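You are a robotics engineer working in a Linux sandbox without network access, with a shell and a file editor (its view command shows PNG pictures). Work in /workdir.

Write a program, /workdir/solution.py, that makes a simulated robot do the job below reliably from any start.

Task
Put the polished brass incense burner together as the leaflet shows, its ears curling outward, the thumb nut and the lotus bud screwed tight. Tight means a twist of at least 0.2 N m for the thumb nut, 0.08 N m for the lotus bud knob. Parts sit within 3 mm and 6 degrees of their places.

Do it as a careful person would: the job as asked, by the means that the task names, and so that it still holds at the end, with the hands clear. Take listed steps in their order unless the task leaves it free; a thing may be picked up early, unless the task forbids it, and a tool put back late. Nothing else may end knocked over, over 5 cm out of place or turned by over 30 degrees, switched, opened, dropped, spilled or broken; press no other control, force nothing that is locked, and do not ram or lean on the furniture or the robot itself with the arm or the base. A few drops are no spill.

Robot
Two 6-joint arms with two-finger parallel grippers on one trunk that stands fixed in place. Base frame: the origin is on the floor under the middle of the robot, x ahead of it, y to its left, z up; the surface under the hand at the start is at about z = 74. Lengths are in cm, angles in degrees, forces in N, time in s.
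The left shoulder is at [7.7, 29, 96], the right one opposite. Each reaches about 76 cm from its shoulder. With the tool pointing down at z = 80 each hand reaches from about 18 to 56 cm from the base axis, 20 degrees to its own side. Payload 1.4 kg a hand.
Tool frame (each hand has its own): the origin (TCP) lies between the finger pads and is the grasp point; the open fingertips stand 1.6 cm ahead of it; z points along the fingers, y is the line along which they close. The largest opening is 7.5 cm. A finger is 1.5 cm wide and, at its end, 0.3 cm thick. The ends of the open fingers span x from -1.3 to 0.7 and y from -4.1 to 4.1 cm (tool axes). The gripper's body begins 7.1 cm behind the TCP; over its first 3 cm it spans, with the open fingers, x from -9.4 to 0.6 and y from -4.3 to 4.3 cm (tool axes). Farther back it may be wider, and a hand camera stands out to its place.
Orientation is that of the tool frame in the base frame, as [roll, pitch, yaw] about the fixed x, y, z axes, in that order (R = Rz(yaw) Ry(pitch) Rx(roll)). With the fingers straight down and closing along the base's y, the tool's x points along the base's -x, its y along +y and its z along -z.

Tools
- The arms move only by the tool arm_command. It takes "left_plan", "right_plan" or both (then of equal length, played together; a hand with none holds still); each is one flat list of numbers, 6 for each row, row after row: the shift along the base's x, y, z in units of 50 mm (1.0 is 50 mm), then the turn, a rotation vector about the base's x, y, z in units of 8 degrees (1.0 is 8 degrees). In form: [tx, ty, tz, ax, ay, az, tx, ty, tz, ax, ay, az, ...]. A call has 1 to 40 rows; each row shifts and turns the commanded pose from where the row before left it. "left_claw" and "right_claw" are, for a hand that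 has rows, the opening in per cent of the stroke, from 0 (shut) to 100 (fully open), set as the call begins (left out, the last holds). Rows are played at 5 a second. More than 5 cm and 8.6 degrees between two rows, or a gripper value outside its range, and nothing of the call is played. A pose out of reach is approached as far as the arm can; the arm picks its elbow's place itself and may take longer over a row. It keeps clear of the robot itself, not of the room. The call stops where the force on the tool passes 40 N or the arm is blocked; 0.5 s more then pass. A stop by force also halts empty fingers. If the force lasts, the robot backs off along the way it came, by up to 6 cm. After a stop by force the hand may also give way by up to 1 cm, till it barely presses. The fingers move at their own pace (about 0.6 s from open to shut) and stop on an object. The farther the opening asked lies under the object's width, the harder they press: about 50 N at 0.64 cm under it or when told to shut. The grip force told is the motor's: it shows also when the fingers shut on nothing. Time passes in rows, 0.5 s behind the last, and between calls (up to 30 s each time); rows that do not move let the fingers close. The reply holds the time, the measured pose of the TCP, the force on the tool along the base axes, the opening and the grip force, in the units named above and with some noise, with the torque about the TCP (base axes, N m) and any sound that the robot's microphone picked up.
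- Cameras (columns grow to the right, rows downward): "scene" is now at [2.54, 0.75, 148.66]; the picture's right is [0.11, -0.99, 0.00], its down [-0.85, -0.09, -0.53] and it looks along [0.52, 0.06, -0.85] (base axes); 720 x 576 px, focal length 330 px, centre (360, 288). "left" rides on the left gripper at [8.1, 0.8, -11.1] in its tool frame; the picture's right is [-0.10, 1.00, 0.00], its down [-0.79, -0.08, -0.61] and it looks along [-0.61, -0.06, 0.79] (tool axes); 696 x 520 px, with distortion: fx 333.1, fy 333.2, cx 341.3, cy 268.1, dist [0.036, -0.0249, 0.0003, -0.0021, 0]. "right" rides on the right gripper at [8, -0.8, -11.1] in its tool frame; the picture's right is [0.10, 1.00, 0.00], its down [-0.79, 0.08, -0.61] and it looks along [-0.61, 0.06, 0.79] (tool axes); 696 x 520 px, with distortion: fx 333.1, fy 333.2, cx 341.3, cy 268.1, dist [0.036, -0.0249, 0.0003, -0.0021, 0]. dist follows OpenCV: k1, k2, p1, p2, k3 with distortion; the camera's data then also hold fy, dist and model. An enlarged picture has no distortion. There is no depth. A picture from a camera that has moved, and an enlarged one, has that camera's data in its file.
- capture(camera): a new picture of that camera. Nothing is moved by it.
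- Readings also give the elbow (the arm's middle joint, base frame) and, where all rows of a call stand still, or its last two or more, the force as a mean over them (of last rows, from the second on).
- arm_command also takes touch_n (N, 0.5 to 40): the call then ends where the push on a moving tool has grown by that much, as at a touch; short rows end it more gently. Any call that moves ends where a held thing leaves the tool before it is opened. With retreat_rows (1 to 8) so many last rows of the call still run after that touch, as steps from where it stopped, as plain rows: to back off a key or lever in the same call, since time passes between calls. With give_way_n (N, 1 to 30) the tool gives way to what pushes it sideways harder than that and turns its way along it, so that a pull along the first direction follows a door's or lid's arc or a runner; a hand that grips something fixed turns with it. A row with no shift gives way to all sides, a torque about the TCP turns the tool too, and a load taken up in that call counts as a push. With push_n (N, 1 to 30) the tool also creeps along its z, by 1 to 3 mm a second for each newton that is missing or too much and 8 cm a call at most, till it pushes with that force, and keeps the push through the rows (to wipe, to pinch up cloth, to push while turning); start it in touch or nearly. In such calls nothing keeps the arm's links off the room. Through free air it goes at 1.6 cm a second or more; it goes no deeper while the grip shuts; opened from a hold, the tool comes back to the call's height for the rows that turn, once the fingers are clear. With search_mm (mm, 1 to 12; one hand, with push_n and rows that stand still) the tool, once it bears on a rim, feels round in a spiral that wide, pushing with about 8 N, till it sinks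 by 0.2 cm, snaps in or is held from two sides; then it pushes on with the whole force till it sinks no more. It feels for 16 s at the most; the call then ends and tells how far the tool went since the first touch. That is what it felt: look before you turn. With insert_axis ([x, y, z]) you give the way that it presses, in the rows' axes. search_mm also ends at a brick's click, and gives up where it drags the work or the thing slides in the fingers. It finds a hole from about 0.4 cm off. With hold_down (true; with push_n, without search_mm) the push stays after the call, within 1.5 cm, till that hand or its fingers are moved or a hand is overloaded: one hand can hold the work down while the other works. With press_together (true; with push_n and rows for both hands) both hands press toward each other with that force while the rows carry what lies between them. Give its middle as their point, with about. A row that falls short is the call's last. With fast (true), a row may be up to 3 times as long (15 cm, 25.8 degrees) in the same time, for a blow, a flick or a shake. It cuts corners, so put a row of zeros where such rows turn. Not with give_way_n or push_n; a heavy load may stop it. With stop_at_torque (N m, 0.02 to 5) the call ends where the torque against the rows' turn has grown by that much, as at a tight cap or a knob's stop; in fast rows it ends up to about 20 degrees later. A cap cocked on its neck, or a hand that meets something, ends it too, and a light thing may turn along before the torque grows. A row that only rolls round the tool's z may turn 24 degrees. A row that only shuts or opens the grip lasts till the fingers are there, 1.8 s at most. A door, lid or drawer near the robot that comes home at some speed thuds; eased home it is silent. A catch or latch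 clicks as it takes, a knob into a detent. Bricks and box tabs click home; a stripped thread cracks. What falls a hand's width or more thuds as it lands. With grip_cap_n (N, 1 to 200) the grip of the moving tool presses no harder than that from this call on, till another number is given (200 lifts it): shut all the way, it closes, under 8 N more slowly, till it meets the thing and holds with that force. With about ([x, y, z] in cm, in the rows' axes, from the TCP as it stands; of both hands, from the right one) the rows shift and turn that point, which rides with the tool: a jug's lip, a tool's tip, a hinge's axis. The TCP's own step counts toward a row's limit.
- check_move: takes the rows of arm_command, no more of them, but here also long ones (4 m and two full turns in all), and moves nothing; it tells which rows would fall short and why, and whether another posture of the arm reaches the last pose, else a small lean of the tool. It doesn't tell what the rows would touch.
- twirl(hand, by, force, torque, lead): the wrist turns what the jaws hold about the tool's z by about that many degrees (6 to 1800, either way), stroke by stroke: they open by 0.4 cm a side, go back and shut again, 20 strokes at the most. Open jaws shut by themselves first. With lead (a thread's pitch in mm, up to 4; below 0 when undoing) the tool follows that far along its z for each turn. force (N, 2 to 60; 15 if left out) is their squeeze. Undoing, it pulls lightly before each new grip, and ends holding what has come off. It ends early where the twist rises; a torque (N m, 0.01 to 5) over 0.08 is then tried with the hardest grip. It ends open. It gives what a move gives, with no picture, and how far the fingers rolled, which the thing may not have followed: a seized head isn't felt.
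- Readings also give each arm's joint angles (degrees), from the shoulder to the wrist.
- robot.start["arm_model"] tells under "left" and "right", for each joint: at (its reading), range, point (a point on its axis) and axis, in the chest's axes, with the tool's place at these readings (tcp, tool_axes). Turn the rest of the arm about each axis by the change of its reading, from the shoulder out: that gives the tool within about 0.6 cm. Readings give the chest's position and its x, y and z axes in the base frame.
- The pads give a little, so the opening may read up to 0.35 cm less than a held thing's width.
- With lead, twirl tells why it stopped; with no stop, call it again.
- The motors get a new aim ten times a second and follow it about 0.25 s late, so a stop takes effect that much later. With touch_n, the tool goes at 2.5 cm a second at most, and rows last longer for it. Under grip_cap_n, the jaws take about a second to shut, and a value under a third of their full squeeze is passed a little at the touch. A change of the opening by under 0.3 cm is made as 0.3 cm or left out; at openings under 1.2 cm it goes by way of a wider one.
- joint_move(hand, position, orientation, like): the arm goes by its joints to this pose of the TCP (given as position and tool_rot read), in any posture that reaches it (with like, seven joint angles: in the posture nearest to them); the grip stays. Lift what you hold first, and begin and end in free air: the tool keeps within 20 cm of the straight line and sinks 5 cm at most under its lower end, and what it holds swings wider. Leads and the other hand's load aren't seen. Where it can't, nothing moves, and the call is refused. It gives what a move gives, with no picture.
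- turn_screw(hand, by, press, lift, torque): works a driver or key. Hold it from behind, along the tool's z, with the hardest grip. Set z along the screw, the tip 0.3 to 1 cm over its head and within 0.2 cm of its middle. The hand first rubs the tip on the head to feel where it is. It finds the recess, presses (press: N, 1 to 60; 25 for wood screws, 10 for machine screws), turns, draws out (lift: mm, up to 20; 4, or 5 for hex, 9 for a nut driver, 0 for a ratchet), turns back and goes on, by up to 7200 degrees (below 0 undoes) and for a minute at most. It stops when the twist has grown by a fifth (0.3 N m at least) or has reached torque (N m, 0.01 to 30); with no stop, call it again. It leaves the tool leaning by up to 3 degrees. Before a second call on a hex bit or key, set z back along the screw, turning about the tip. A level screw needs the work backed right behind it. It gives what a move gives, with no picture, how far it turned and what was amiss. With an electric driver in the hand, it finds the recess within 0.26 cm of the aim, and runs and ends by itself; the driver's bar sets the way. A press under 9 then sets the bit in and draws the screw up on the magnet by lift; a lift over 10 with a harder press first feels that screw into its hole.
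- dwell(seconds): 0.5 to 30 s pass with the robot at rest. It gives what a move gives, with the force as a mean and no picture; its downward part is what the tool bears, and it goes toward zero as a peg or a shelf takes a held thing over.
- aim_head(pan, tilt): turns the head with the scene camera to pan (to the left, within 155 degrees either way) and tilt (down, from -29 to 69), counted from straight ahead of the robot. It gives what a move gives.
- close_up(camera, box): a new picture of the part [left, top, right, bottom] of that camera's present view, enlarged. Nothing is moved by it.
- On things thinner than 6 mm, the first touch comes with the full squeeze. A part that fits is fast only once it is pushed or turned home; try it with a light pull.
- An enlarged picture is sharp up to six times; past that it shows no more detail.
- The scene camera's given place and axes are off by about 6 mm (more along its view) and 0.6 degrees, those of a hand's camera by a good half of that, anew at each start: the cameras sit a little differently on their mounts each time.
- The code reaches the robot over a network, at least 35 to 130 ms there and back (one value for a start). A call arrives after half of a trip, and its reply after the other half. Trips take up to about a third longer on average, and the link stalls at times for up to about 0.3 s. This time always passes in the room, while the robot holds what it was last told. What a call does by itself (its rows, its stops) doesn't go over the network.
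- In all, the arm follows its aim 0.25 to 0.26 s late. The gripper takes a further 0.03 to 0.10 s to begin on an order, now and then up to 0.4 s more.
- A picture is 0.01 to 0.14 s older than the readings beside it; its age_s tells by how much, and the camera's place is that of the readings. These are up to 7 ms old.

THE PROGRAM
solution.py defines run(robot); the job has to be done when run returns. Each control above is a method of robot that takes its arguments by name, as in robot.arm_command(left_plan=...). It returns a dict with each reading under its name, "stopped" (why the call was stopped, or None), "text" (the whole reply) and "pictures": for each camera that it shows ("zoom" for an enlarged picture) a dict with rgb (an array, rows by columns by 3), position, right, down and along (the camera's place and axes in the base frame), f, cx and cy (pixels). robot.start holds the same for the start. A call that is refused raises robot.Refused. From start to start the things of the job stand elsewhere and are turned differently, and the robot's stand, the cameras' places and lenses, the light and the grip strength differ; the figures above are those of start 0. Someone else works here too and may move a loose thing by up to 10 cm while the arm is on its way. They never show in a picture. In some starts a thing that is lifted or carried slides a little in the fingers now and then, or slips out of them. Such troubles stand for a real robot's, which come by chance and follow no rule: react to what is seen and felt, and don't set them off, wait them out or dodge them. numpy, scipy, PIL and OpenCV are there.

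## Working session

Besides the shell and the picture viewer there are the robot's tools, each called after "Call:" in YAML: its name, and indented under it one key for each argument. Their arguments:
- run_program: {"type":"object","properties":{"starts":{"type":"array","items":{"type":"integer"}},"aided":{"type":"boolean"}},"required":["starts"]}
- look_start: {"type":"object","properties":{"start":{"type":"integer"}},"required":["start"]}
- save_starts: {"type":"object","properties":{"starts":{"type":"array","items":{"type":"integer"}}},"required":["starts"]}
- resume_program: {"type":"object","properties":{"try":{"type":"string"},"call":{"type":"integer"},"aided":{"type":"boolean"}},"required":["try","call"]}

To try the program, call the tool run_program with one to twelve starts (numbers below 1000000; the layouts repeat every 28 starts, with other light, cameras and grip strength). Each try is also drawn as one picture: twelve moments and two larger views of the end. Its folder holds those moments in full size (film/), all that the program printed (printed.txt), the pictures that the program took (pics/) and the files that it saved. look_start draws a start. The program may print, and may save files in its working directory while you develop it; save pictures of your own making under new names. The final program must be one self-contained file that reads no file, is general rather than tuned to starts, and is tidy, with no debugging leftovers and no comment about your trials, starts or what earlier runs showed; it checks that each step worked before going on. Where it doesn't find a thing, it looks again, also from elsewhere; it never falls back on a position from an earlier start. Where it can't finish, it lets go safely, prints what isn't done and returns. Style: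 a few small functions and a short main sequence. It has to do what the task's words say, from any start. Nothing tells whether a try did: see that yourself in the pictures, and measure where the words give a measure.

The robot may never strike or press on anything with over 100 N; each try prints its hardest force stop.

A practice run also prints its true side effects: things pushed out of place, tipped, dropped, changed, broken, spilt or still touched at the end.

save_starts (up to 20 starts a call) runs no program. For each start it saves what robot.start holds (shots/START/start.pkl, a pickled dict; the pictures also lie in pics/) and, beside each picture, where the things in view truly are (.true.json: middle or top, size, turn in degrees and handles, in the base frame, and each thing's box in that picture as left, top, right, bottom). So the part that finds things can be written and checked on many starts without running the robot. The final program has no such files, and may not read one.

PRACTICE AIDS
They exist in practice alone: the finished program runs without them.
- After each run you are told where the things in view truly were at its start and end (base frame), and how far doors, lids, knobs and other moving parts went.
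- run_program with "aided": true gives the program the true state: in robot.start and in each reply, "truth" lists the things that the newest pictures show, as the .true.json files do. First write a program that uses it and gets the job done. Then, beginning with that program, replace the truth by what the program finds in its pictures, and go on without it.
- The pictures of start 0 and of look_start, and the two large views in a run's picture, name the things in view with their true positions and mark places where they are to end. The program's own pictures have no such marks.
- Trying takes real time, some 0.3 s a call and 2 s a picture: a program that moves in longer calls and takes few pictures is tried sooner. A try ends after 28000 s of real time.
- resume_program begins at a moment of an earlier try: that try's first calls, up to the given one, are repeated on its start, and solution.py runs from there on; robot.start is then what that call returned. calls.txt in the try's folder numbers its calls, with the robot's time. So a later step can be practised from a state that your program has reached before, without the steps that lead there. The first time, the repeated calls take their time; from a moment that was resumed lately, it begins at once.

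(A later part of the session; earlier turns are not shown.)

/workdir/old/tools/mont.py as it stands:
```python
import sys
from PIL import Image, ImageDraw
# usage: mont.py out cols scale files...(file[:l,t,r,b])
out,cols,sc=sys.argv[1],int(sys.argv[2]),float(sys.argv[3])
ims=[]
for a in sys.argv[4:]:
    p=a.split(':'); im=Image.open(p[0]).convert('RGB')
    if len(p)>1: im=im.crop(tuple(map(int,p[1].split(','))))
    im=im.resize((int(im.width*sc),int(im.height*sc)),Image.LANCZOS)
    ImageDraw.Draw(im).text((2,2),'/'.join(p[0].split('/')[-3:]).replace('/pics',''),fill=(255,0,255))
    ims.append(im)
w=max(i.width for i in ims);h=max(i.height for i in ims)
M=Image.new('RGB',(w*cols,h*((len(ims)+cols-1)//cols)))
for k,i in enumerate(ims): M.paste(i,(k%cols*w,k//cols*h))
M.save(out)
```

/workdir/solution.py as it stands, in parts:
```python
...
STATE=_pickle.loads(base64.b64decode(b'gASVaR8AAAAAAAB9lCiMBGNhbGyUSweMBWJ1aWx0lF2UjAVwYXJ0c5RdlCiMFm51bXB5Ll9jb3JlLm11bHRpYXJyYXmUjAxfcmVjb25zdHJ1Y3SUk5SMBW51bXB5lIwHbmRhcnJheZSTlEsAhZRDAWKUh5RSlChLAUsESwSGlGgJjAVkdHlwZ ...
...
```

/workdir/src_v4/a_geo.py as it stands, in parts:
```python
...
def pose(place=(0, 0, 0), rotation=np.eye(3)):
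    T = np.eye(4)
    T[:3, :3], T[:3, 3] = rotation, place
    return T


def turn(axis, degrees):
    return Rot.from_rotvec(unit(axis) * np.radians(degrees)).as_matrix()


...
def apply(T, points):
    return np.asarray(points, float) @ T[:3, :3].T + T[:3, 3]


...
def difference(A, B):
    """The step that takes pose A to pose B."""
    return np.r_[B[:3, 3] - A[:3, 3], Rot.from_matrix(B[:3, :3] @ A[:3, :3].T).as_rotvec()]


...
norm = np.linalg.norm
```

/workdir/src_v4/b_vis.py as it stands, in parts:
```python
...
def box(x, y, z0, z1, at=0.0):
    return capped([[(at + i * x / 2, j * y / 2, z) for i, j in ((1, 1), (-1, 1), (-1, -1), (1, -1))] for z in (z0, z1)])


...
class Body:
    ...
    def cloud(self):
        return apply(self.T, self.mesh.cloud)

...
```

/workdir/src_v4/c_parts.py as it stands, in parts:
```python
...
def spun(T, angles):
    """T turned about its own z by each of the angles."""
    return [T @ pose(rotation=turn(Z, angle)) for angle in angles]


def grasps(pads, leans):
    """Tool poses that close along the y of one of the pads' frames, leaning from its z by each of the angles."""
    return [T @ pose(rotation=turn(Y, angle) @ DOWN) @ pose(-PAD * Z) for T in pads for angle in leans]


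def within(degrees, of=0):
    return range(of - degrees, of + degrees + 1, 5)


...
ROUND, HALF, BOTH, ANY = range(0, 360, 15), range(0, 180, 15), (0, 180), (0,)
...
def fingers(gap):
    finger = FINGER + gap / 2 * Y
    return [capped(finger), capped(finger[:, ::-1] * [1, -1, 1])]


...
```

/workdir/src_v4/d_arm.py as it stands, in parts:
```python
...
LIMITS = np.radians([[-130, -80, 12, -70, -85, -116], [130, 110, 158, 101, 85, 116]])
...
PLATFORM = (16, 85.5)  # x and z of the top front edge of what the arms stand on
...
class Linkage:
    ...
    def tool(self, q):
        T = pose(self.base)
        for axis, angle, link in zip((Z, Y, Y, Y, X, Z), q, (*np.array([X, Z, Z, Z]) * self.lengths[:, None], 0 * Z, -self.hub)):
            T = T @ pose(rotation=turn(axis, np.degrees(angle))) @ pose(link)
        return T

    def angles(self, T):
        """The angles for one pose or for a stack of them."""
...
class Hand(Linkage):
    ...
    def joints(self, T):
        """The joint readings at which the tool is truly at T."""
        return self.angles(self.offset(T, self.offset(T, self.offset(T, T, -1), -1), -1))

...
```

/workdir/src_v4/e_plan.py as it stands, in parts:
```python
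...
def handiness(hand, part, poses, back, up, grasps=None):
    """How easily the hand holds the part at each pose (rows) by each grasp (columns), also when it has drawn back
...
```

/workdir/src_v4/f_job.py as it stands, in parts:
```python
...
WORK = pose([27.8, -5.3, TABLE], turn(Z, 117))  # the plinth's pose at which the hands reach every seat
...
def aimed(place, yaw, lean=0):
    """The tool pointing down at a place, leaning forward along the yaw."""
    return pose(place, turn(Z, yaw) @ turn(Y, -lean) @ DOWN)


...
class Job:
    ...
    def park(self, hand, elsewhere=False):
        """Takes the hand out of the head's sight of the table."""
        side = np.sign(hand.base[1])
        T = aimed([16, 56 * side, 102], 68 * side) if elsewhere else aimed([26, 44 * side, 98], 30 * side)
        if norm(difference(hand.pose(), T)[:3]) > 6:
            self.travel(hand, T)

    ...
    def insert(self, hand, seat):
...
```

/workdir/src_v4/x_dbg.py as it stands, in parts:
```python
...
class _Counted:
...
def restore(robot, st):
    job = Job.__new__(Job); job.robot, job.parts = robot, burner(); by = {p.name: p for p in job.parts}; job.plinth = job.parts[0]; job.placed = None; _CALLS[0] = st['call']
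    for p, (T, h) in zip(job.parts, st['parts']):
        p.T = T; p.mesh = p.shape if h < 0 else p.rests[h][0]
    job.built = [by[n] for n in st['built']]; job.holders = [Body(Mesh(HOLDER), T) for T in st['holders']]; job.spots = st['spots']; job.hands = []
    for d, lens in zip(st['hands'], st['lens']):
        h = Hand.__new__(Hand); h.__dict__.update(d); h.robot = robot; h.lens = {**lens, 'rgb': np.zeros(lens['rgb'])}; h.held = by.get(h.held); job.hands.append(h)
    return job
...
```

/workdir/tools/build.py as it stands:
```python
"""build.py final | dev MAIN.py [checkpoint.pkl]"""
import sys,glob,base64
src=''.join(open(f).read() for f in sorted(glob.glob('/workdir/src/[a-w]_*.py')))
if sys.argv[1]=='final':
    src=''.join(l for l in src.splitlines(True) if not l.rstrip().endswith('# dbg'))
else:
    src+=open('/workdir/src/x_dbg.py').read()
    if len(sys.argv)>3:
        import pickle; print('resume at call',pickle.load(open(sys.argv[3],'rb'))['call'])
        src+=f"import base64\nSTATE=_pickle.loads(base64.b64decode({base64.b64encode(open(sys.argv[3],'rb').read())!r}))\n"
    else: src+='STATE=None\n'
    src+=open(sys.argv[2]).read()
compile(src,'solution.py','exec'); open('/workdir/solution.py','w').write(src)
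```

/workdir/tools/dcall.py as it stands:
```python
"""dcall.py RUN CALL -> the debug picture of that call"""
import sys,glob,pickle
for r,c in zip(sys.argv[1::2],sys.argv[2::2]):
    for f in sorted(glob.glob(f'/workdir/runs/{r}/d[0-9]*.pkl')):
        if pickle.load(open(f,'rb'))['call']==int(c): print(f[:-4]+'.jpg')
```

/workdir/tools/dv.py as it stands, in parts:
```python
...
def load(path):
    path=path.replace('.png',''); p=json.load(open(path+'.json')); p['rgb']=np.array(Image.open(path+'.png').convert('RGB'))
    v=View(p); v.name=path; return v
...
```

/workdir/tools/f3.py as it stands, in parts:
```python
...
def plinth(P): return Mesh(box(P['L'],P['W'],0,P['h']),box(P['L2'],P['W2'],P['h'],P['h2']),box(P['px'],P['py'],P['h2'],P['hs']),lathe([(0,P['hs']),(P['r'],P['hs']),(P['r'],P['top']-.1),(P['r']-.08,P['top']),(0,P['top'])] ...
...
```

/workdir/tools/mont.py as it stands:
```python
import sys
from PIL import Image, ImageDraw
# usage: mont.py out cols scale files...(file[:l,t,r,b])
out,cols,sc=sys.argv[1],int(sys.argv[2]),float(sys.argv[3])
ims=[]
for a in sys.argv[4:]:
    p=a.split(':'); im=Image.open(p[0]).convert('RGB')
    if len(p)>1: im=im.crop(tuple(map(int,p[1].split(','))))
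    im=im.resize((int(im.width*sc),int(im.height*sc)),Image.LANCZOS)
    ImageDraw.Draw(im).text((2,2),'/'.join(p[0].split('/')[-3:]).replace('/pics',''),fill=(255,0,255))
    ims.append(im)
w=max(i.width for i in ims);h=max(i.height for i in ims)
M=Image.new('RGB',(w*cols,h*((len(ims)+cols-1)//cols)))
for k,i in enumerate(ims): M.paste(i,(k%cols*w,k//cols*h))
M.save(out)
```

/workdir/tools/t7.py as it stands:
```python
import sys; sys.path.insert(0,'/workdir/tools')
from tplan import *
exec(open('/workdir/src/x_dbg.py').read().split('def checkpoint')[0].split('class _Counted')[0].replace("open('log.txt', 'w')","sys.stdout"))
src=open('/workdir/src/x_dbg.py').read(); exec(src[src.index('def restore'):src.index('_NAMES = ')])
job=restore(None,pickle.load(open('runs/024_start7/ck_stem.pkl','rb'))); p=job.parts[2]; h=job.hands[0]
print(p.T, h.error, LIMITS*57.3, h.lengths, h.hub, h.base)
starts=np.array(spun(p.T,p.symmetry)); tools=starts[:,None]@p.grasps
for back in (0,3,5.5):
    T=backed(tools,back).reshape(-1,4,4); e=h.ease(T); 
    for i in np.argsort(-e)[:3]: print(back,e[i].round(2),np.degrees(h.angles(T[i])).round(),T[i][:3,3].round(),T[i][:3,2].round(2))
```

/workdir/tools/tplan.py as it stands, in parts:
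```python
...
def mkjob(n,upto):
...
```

View /workdir/v/a.png

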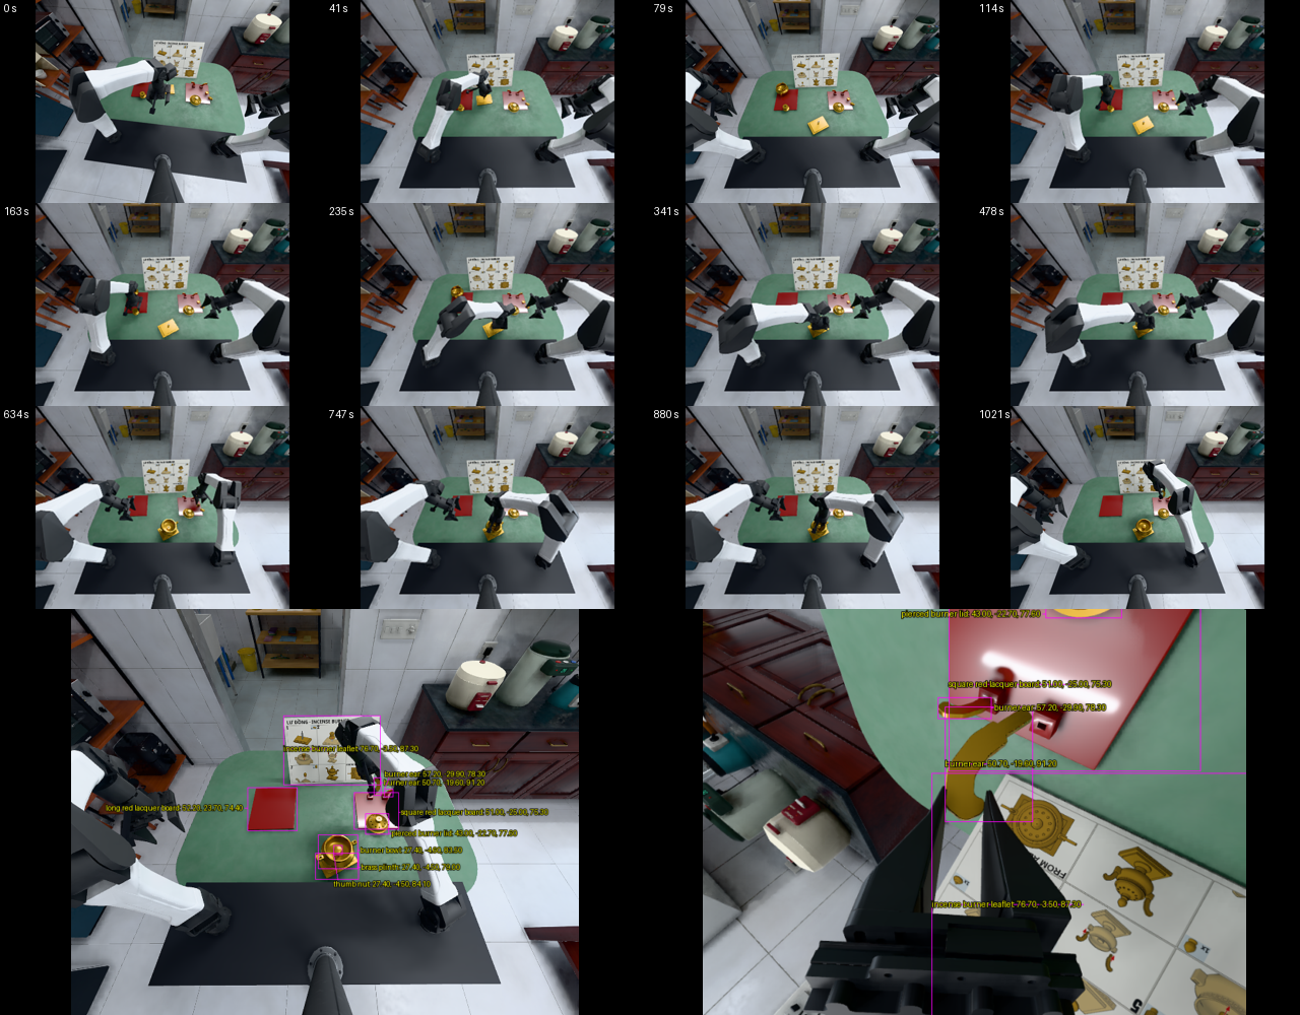

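```bash
cd /workdir; cat > tools/exp2.py <<'EOF'
import re
def run(robot):
    robot = _Counted(robot)
    job = restore(robot, STATE)
    job.plinth.T = WORK
    hand = job.hands[0]; out = []
    for h in job.hands: job.park(h)
    rng = np.random.default_rng(0)
    for k in range(150):
        while True:
            T = aimed([36, rng.uniform(-8, 14), rng.uniform(76, 97)], rng.uniform(-180, 180), rng.uniform(0, 60)) @ pose(rotation=turn(Z, rng.uniform(-180, 180)))
            line = [pose(-0.6 * i * X) @ T for i in range(33)]
            q = np.array([hand.angles(L) for L in line])
            if (q > LIMITS[0]).all() and (q < LIMITS[1] + np.radians([0, 0, 10, 0, 0, 0])).all(): break
        tools = [hand.tool(a) for a in np.linspace(hand.aim, q[0], 8)] + line[1:]
        rows = np.array([difference(A, B) for A, B in zip(tools, tools[1:])]) / np.repeat([5, np.radians(8)], 3)
        text = robot.check_move(left_plan=rows.ravel().tolist())['text']
        m = re.search(r'row (\d+): ([^;]*); short by ([\d.]+)', text)
        out.append((T, m and (int(m[1]) - 7, m[2], float(m[3]))))
    _pickle.dump(out, open('keep.pkl', 'wb'))
EOF
python3 tools/build.py dev tools/exp2.py runs/024_start0/ck_survey.pkl
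```

```text
resume at call 7
```

Call:
resume_program:
  try: "024_start0"
  call: 7

```text
start 0: the program ran to its end; ended at 33 s after 150 calls; force stops 0; side effects: none; picture: runs/027_start0/film.png
truly, at the start (base frame, cm): brass plinth middle [52.0, 9.6, 79.0], turned -109.0 degrees; burner stem middle [35.3, 36.2, 76.4], turned -44.0 degrees; burner bowl middle [54.5, 43.6, 78.1], turned -156.0 degrees; burner ear middle [57.2, -10.1, 78.3], turned 90.0 degrees; burner ear middle [57.2, -19.9, 78.3], turned -90.0 degrees; pierced burner lid middle [42.3, -10.9, 77.6], turned -60.0 degrees; thumb nut middle [50.5, -22.5, 76.3], turned -90.0 degrees; lotus bud knob middle [59.1, -32.1, 75.4], turned 91.0 degrees; long red lacquer board middle [49.3, 33.6, 74.4], turned -86.0 degrees; square red lacquer board middle [51.0, -15.0, 75.3], turned -90.0 degrees
truly, at the end (base frame, cm): brass plinth middle [52.0, 9.6, 79.0], turned -109.0 degrees; burner stem middle [35.3, 36.2, 76.4], turned -44.0 degrees; burner bowl middle [54.5, 43.6, 78.1], turned -156.0 degrees; burner ear middle [57.2, -10.1, 78.3], turned 90.0 degrees; burner ear middle [57.2, -19.9, 78.3], turned -90.0 degrees; pierced burner lid middle [42.3, -10.9, 77.6], turned -60.0 degrees; thumb nut middle [50.5, -22.5, 76.3], turned -90.0 degrees; lotus bud knob middle [59.1, -32.1, 75.4], turned 91.0 degrees; long red lacquer board middle [49.3, 33.6, 74.4], turned -86.0 degrees
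```

```bash
cd /workdir; export OMP_NUM_THREADS=1; cat > tools/t9.py <<'EOF'
import sys,re; sys.path.insert(0,'/workdir/tools')
from tplan import *
from collections import Counter
from scipy.optimize import least_squares
out=pickle.load(open('runs/027_start0/keep.pkl','rb')); print(Counter(m and m[1] for _,m in out))
hit=np.array([pose((-0.6*m[0]+min(m[2],0.6)*0.7)*X)@T for T,m in out if m and 'body' in m[1] and m[0]>0]); free=np.array([pose(-0.6*32*X)@T for T,m in out if not m])
print(len(hit),len(free))
def dist(T,p,edge):
    P=T[:,:3,:3]@p+T[:,:3,3]; d=np.c_[P[:,0]-edge[0],P[:,2]-edge[1]]
    return norm(np.maximum(d,0),axis=1)+np.minimum(d.max(1),0)
d=dist(hit,np.zeros(3),PLATFORM); print(np.percentile(d,[0,10,25,50,75,90,100]))
best=[]
for seed in range(40):
    rng=np.random.default_rng(seed); K=4
    x0=np.r_[(np.array([[0,0,0,6],[8,0,-11,5],[-4,0,-8,7],[-4,0,-17,6]])+rng.normal(0,1.5,(K,4))).ravel(),16,85.5]
    g=lambda x,T:np.min([dist(T,s[:3],x[-2:])-s[3] for s in x[:-2].reshape(-1,4)],0)
    r=least_squares(lambda x:np.r_[g(x,hit),np.minimum(g(x,free),0) if len(free) else 0,0.03*(x-x0),x[-2]-16],x0,loss='soft_l1',f_scale=0.3); best.append((r.cost,r.x,g(r.x,hit)))
for c,x,res in sorted(best,key=lambda b:b[0])[:3]: print(round(c,2),x[:-2].reshape(-1,4),x[-2:],np.percentile(res,[0,10,50,90,100]))
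EOF
python3 tools/t9.py
```

```text
Counter({"the arm would meet the robot's body": 95, None: 55})
95 55
[ 1.01  2.4   4.08  4.93  9.02 11.7  15.48]
12.86 [[ -0.75  -3.18   0.24   1.77]
 [  8.08   1.   -11.71   1.99]
 [ -5.03   1.04  -5.94   7.44]
 [ -3.47  -0.78 -14.19   3.66]] [16.28 85.24] [-3.38 -0.91  0.02  0.89  4.55]
12.86 [[ -0.75  -3.19   0.22   1.81]
 [  8.07   1.01 -11.7    2.05]
 [ -5.03   1.04  -5.94   7.49]
 [ -4.59   1.96 -16.1    6.16]] [16.24 85.21] [-3.38 -0.91  0.01  0.89  4.54]
12.87 [[ -0.77  -3.16   0.17   1.86]
 [  8.04   1.02 -11.69   2.09]
 [ -5.03   1.04  -5.94   7.51]
 [ -4.35   1.04 -15.95   5.3 ]] [16.22 85.21] [-3.38 -0.91  0.02  0.89  4.55]
```

```bash
cd /workdir; export OMP_NUM_THREADS=1; cat > tools/t9.py <<'EOF'
import sys,re; sys.path.insert(0,'/workdir/tools')
from tplan import *
out=pickle.load(open('runs/027_start0/keep.pkl','rb')); job=mkjob(0,1); hand=job.hands[0]
C=hand.cloud(7.5); rows=[]
for T,m in out:
    if m and m[0]<=0: continue
    H=pose((-0.6*m[0]+min(m[2],0.6)*0.7)*X)@T if m else pose(-0.6*32*X)@T
    P=apply(H,C); d=np.c_[P[:,0]-16,P[:,2]-85.5]; d=norm(np.maximum(d,0),axis=1)+np.minimum(d.max(1),0); i=d.argmin()
    rows.append((bool(m),d[i],C[i].round(),P[i].round(),H[:3,3].round(),np.degrees(hand.angles(H)).round(),apply(H,[8,0,-11]).round()))
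rows.sort(key=lambda r:r[1]); hits=[r for r in rows if r[0]]
print(np.array([r[1] for r in hits]).round(1)); print(np.array([r[1] for r in rows if not r[0]]).round(1))
for r in hits[:4]+hits[-22:]: print(round(r[1],1),*r[2:])
EOF
python3 tools/t9.py
```

```text
[-4.3 -2.5 -1.9 -1.8 -1.6 -1.5 -1.3 -1.2 -1.1 -1.1 -1.  -1.  -0.9 -0.7 -0.7 -0.7 -0.5 -0.5 -0.3 -0.1  0.   0.1  0.1  0.1  0.1  0.1  0.2  0.2  0.2  0.2  0.2  0.3  0.3  0.3  0.3  0.3  0.3  0.3  0.3
  0.3  0.3  0.3  0.3  0.4  0.4  0.4  0.4  0.4  0.4  0.4  0.4  0.4  0.5  0.5  0.5  0.5  0.5  0.5  0.5  0.5  0.5  0.5  0.5  0.5  0.6  0.6  0.6  0.6  0.6  0.6  0.6  0.6  0.6  0.6  0.6  0.6  0.6  0.6
  0.7  0.7  0.7  0.7  0.7  0.7  0.7  0.7  0.8  0.8  0.8  0.8  0.8  0.9  0.9  1.   4.9]
[-0.7 -0.3  0.7  0.9  1.   1.   1.1  1.1  1.3  1.5  1.7  1.7  1.7  1.9  2.1  2.1  2.1  2.2  2.5  2.5  2.7  2.8  3.   3.5  3.6  4.8  5.   5.   5.1  5.3  5.3  5.4  5.7  5.9  6.2  6.2  6.2  6.2  6.3
  6.3  6.3  6.5  6.6  6.7  7.   7.1  7.2  7.3  7.4  7.4  7.4  7.5  7.7  8.5  9.1]
-4.3 [ 10.  -2. -14.] [12.  6. 78.] [25. -6. 77.] [-63.  30. 128. -28.  -6. -16.] [16.  5. 78.]
-2.5 [ 10.  -2. -14.] [13. 15. 80.] [28.  5. 79.] [-46.  16. 146. -33.   2. -10.] [18. 14. 80.]
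-1.9 [ 10.  -2. -14.] [14.  3. 84.] [27. -5. 76.] [-62.  36.  98.  23. -12. -15.] [18.  3. 83.]
-1.8 [ 10.  -2. -14.] [14.  7. 83.] [27. -5. 81.] [-75.  31. 109.   7. -41.   9.] [18.  5. 84.]
0.6 [1. 4. 1.] [16.  5. 86.] [19.  2. 88.] [ -57.    8.  107.   63.   -2. -101.] [13. -3. 98.]
0.6 [-4. -5. -3.] [16.  8. 86.] [23.  5. 85.] [-47.  -8. 146.   1.  31.  82.] [29. 16. 88.]
0.6 [-1.  4.  1.] [16. -3. 86.] [18. -5. 89.] [-61.   7. 111.  40.   8. -98.] [ 11.  -5. 101.]
0.6 [ 1. -4.  0.] [17.  9. 86.] [19. 11. 88.] [-63.  22.  95.  83. -18. -32.] [11. 11. 98.]
0.6 [-1. -4.  1.] [17. -1. 86.] [19. -4. 87.] [-73.  30.  78.  76.   6.  78.] [27. -1. 97.]
0.7 [-1. -4.  1.] [17. 12. 80.] [21. 12. 79.] [-25.  16. 130.  38.  50.  77.] [25. 25. 80.]
0.7 [ 1. -4.  1.] [17.  0. 81.] [21.  1. 80.] [-50.  36.  91.  58.  34.  27.] [23. 12. 88.]
0.7 [-4. -5. -2.] [16.  2. 86.] [22.  2. 85.] [-66.  12. 110.  44.   1.  58.] [26. 11. 94.]
0.7 [ 1. -4.  1.] [17. 11. 84.] [20. 13. 86.] [-49.   6. 114.  61.   1.  -7.] [14. 18. 97.]
0.7 [-1. -4.  1.] [17. 13. 85.] [21. 12. 85.] [-41.   7. 116.  62.  25.  62.] [26. 23. 92.]
0.7 [-9. -6. -6.] [16.  4. 86.] [27.  3. 80.] [-47.  14. 128.  11.  26.  78.] [32. 14. 85.]
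0.7 [ -9.  -4. -10.] [17. -3. 86.] [29. -8. 79.] [-62.  28. 118.  -6.   8.  84.] [34.  3. 86.]
0.7 [-1. -4. -0.] [16.  8. 86.] [21.  8. 87.] [-69.   4. 114.  55. -11.  37.] [20. 16. 98.]
0.8 [ 1. -4.  1.] [17. -2. 79.] [21. -3. 79.] [-48.  38.  98.  40.  54.  50.] [26.  9. 80.]
0.8 [ 1. -4.  1.] [17. -2. 86.] [19. -0. 88.] [-74.  21.  89.  67. -21. -34.] [ 9.  4. 96.]
0.8 [ 1. -4.  1.] [17. -3. 86.] [19. -1. 89.] [-77.  -3. 126.  15. -17.  15.] [15. 11. 92.]
0.8 [-2. -4. -0.] [17.  1. 86.] [20. -1. 85.] [-62.  14. 105.  51.  22.  90.] [30.  5. 92.]
0.8 [-1. -4. -0.] [17. -8. 86.] [21. -6. 86.] [-69.  40.  65.  75.  -0.   6.] [18.  2. 97.]
0.9 [-9. -6. -6.] [16. 11. 86.] [25. 12. 78.] [-45.  25. 110.  56.  13.  97.] [34. 17. 86.]
0.9 [ 1. -4.  0.] [16. 12. 86.] [18. 12. 90.] [-92. -33. 151.  24. -44.  26.] [14. 24. 93.]
1.0 [-9.  5. -6.] [17.  2. 86.] [21. 13. 85.] [-65.  26.  99.  84.  -8.  80.] [29. 11. 96.]
4.9 [-1. -4.  1.] [16.  1. 90.] [17.  1. 94.] [-96.  13. 103.  59. -55.  13.] [ 10.  10. 101.]
```

```bash
cd /workdir; for c in "024_start3 352" "024_start2 157" "024_start6 172"; do python3 tools/dcall.py $c; done; grep -v '^      \.' runs/024_start3/log.txt | cut -c1-200 | grep -B3 '\[352.*TROUBLE'; python3 tools/mont.py v/a.png 1 0.75 $(python3 tools/dcall.py 024_start3 352) $(python3 tools/dcall.py 024_start2 157) $(python3 tools/dcall.py 024_start6 172)
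```

```text
/workdir/runs/024_start3/d045_observe_lid.jpg
/workdir/runs/024_start2/d030_observe_thumb_nut.jpg
/workdir/runs/024_start6/d021_observe_bowl.jpg
[348 1162s] grip lid 2.5 52.0 [ 0.03  0.1  -0.09  0.13  0.2   0.07]
[349 1166s] lift 2.5 [-0.    0.42 -0.01  0.2   0.    0.03]
[352 1178s] observe [0.29 0.87] [0.57 0.57 0.85 0.78 0.73 0.26 0.67] jump [-0.89 -0.1  -2.19  0.77 -1.61 -2.59] slid [-0.19  0.02 -0.   -0.36  0.15 -0.9 ]
[352 1178s] TROUBLE the burner is not seen where it should be
```

View /workdir/v/a.png

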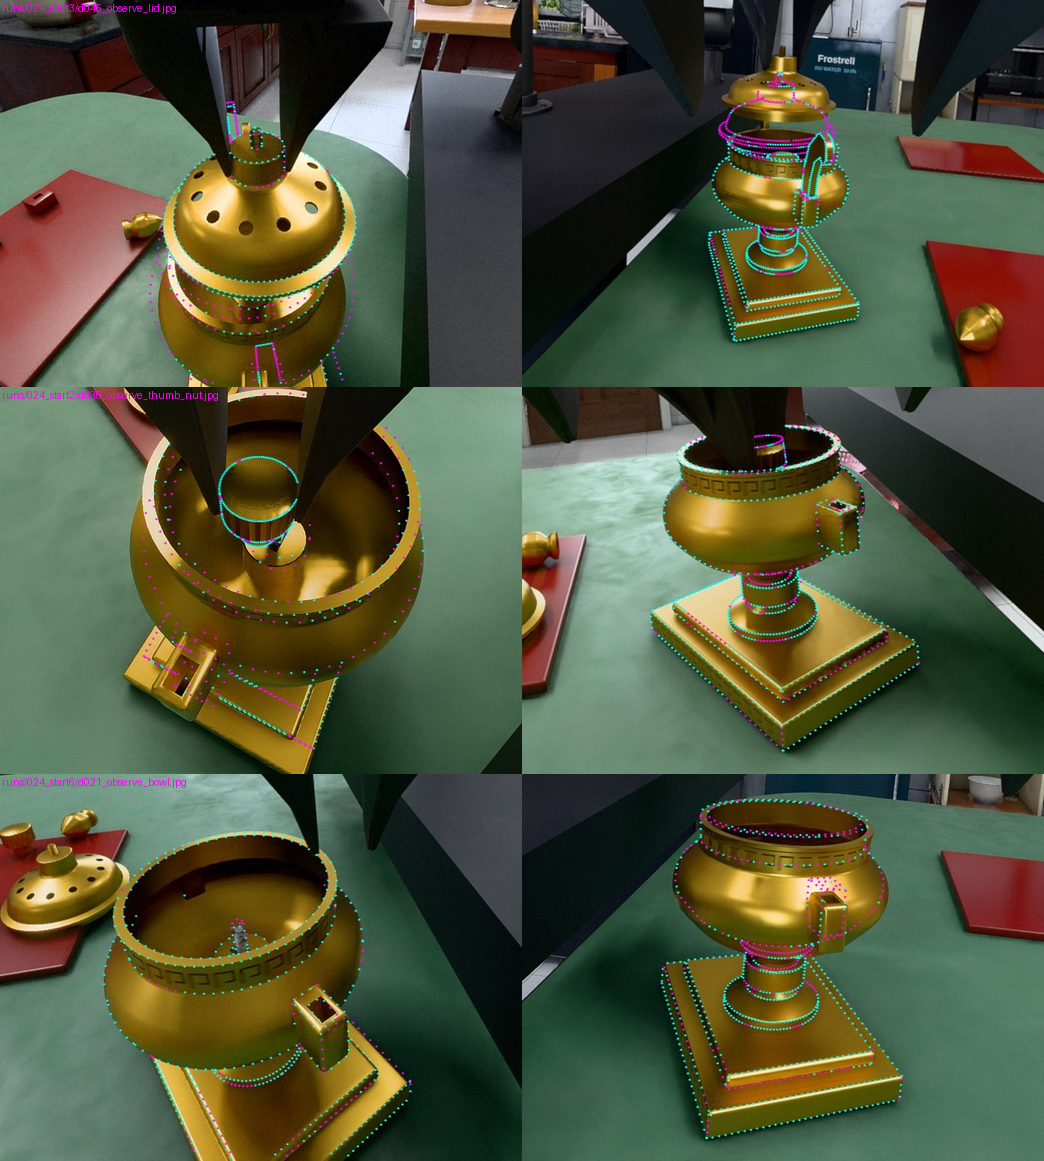

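```bash
cd /workdir; export OMP_NUM_THREADS=1
python3 - <<'EOF'
import pickle,glob,numpy as np
np.set_printoptions(suppress=True,precision=1,linewidth=200)
D=[];E=[]
for f in sorted(glob.glob('/workdir/runs/024_start*/ck_*.pkl')):
    st=pickle.load(open(f,'rb'))
    if 'survey' in f: continue
    for h in st['hands']:
        D.append(np.degrees(h['droop'])); E.append(np.r_[h['error'][:3],np.degrees(h['error'][3:])])
D=np.array(D);E=np.array(E); print(np.percentile(D,[0,5,50,95,100],axis=0)); print(np.percentile(E,[0,5,25,50,75,95,100],axis=0))
for n in (0,2,3,5,6,7,10):
    f=sorted(glob.glob(f'/workdir/runs/024_start{n}/ck_*.pkl'),key=lambda f:pickle.load(open(f,'rb'))['call'])[-1]
    print(n,[np.r_[h['error'][:3],np.degrees(h['error'][3:])] for h in pickle.load(open(f,'rb'))['hands']])
EOF
grep -v '^      \.' runs/024_start5/log.txt | cut -c1-220 | sed -n '/CHECKPOINT bowl/,/\[113/p'
```

```text
[[ -8.7  -1.1  -1.1  -3.7  -0.3 -34.5]
 [ -0.3  -0.5  -0.7  -0.5  -0.2  -1.5]
 [ -0.   -0.   -0.1   0.    0.    0. ]
 [  0.3   0.3   0.4   0.5   0.5   0.9]
 [  0.9   1.    3.3   0.8   9.3  16.1]]
[[-2.  -1.8 -1.3 -5.  -6.1 -3.6]
 [-1.4 -1.6 -1.1 -3.2 -4.4 -1.6]
 [-0.7 -0.5 -0.7 -2.  -1.5  0. ]
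 [-0.2 -0.  -0.4 -0.7  0.   1.1]
 [ 0.   0.4  0.   0.7  1.7  2.1]
 [ 0.7  1.1  0.3  2.3  3.3  3.4]
 [ 1.7  1.5  0.4  3.1  4.7  6.3]]
0 [array([ 0.4, -1.1,  0.4, -0.7, -4.9, -1.4]), array([-0.6, -1.7, -0.4, -5. ,  2. ,  2. ])]
2 [array([-0.7, -0.5, -0.1,  1.4,  1. ,  0.9]), array([-1.1, -0.8, -0.7, -2.4,  3.6, -0.2])]
3 [array([-0.7,  1.1,  0.4, -0.9,  0.2,  3.7]), array([ 1.6,  1.3, -0.1, -2.6, -4.1,  2.9])]
5 [array([-0.3, -0.1, -1.1,  2.6,  3.5,  0.5]), array([-0.3, -1. , -0.7, -2.1, -1.3, -0.7])]
6 [array([-1.6, -0. ,  0.1,  0.7, -4.4,  1.7]), array([-1. ,  0.9, -0.9,  1. ,  0.6,  1. ])]
7 [array([-1.9, -1.7, -0.4, -0.2, -3. ,  1.7]), array([-1.6,  0.7, -0.5, -0.1,  3.9,  1.6])]
10 [array([-1.1, -0.4, -0.5, -2.3,  1. ,  6.3]), array([ 0.7,  0.4,  0.2,  1.8, -1.8,  3.6])]
[97 387s] CHECKPOINT bowl call 97
[97 407s] plan thumb nut [-1.0, 0.18, -1.0, 1.2] right 1 [  8  37  97   6 -16 -14] [59 64 42 43 -3  0] [36. 20. 74.] [0.1 0.1 1. ]
[102 424s] look thumb nut 0.84 jump [ 0.24  0.81  0.69  3.11 -1.42 -0.62] part [ 52.91 -20.47  75.94] [-0.03 -0.02  1.  ] 
[102 440s] plan thumb nut [0.18, 1.2] right 1 [  8  38  96   9 -14 -17] [59 65 40 46  0 -2] [36. 20. 74.] [0.1 0.1 1. ]
[104 450s] look thumb nut 0.81 jump [ 0.06  0.19  0.05 -0.46 -0.05 -0.02] part [ 52.92 -20.47  75.94] [-0.03 -0.02  1.  ] 
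[106 455s] grip thumb nut 2.62 55.9 [ 0.1  -0.    0.1   0.15 -0.24  0.01]
[107 460s] lift 2.62 [-0.01 -0.01  0.13 -0.38  0.09  0.13]
[108 467s] REPLY None [('the right forearm leant on something, up to 9 N', '')]
[109 470s]    sink 2.53 [ 4.71 -3.73  3.75  1.75 -0.49 -3.93] 2.62
[113 481s] look thumb nut 0.15 jump [-3.06  0.14 -2.13  0.2   0.05  0.21] part [40.69 16.22 75.47] [-0.01  0.    1.  ] 
```

```bash
cd /workdir; export OMP_NUM_THREADS=1; cat >> tools/t7.py <<'EOF'
print()
for skew in (-40,-30,-20,20,30,40):
    pads = [around @ pose([0, 4.5, 6.3],turn(X,skew)) @ pose(rotation=turn(Z,a)) for around in spun(pose(), HALF) for a in BOTH]
    G=np.array(grasps(pads,within(50))); m=handiness(h,p,starts,5.5,0,G); 
    i,j=np.unravel_index(m.argmax(),m.shape); T=starts[i]@G[j]; print(skew,m.max().round(2),(m>0.3).sum(),np.degrees(h.joints(T)).round(),T[:3,3].round(),T[:3,2].round(2),'lean',list(within(50))[j%21])
EOF
python3 tools/t7.py | tail -6
```

```text
-40 1.2 112 [ 28.  62.  39.  46.  19. -25.] [61. 49. 82.] [ 0.65 -0.01 -0.76] lean -50
-30 1.2 37 [ 22.  55.  49.  41.  -3. -30.] [60. 48. 83.] [ 0.54  0.28 -0.79] lean -50
-20 1.2 9 [ 19.  59.  40.  50. -10. -25.] [60. 48. 83.] [ 0.46  0.36 -0.81] lean -50
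20 -0.2 0 [ 19.  98.   0. 158. -10. -26.] [62. 49. 82.] [-0.94 -0.17 -0.3 ] lean 50
30 0.44 1 [16. 67. 29. 49. -7. 39.] [63. 49. 82.] [ 0.54  0.29 -0.79] lean -50
40 1.2 13 [ 15.  63.  40.  38.  -2. -43.] [66. 41. 81.] [ 0.62  0.22 -0.75] lean -50
```

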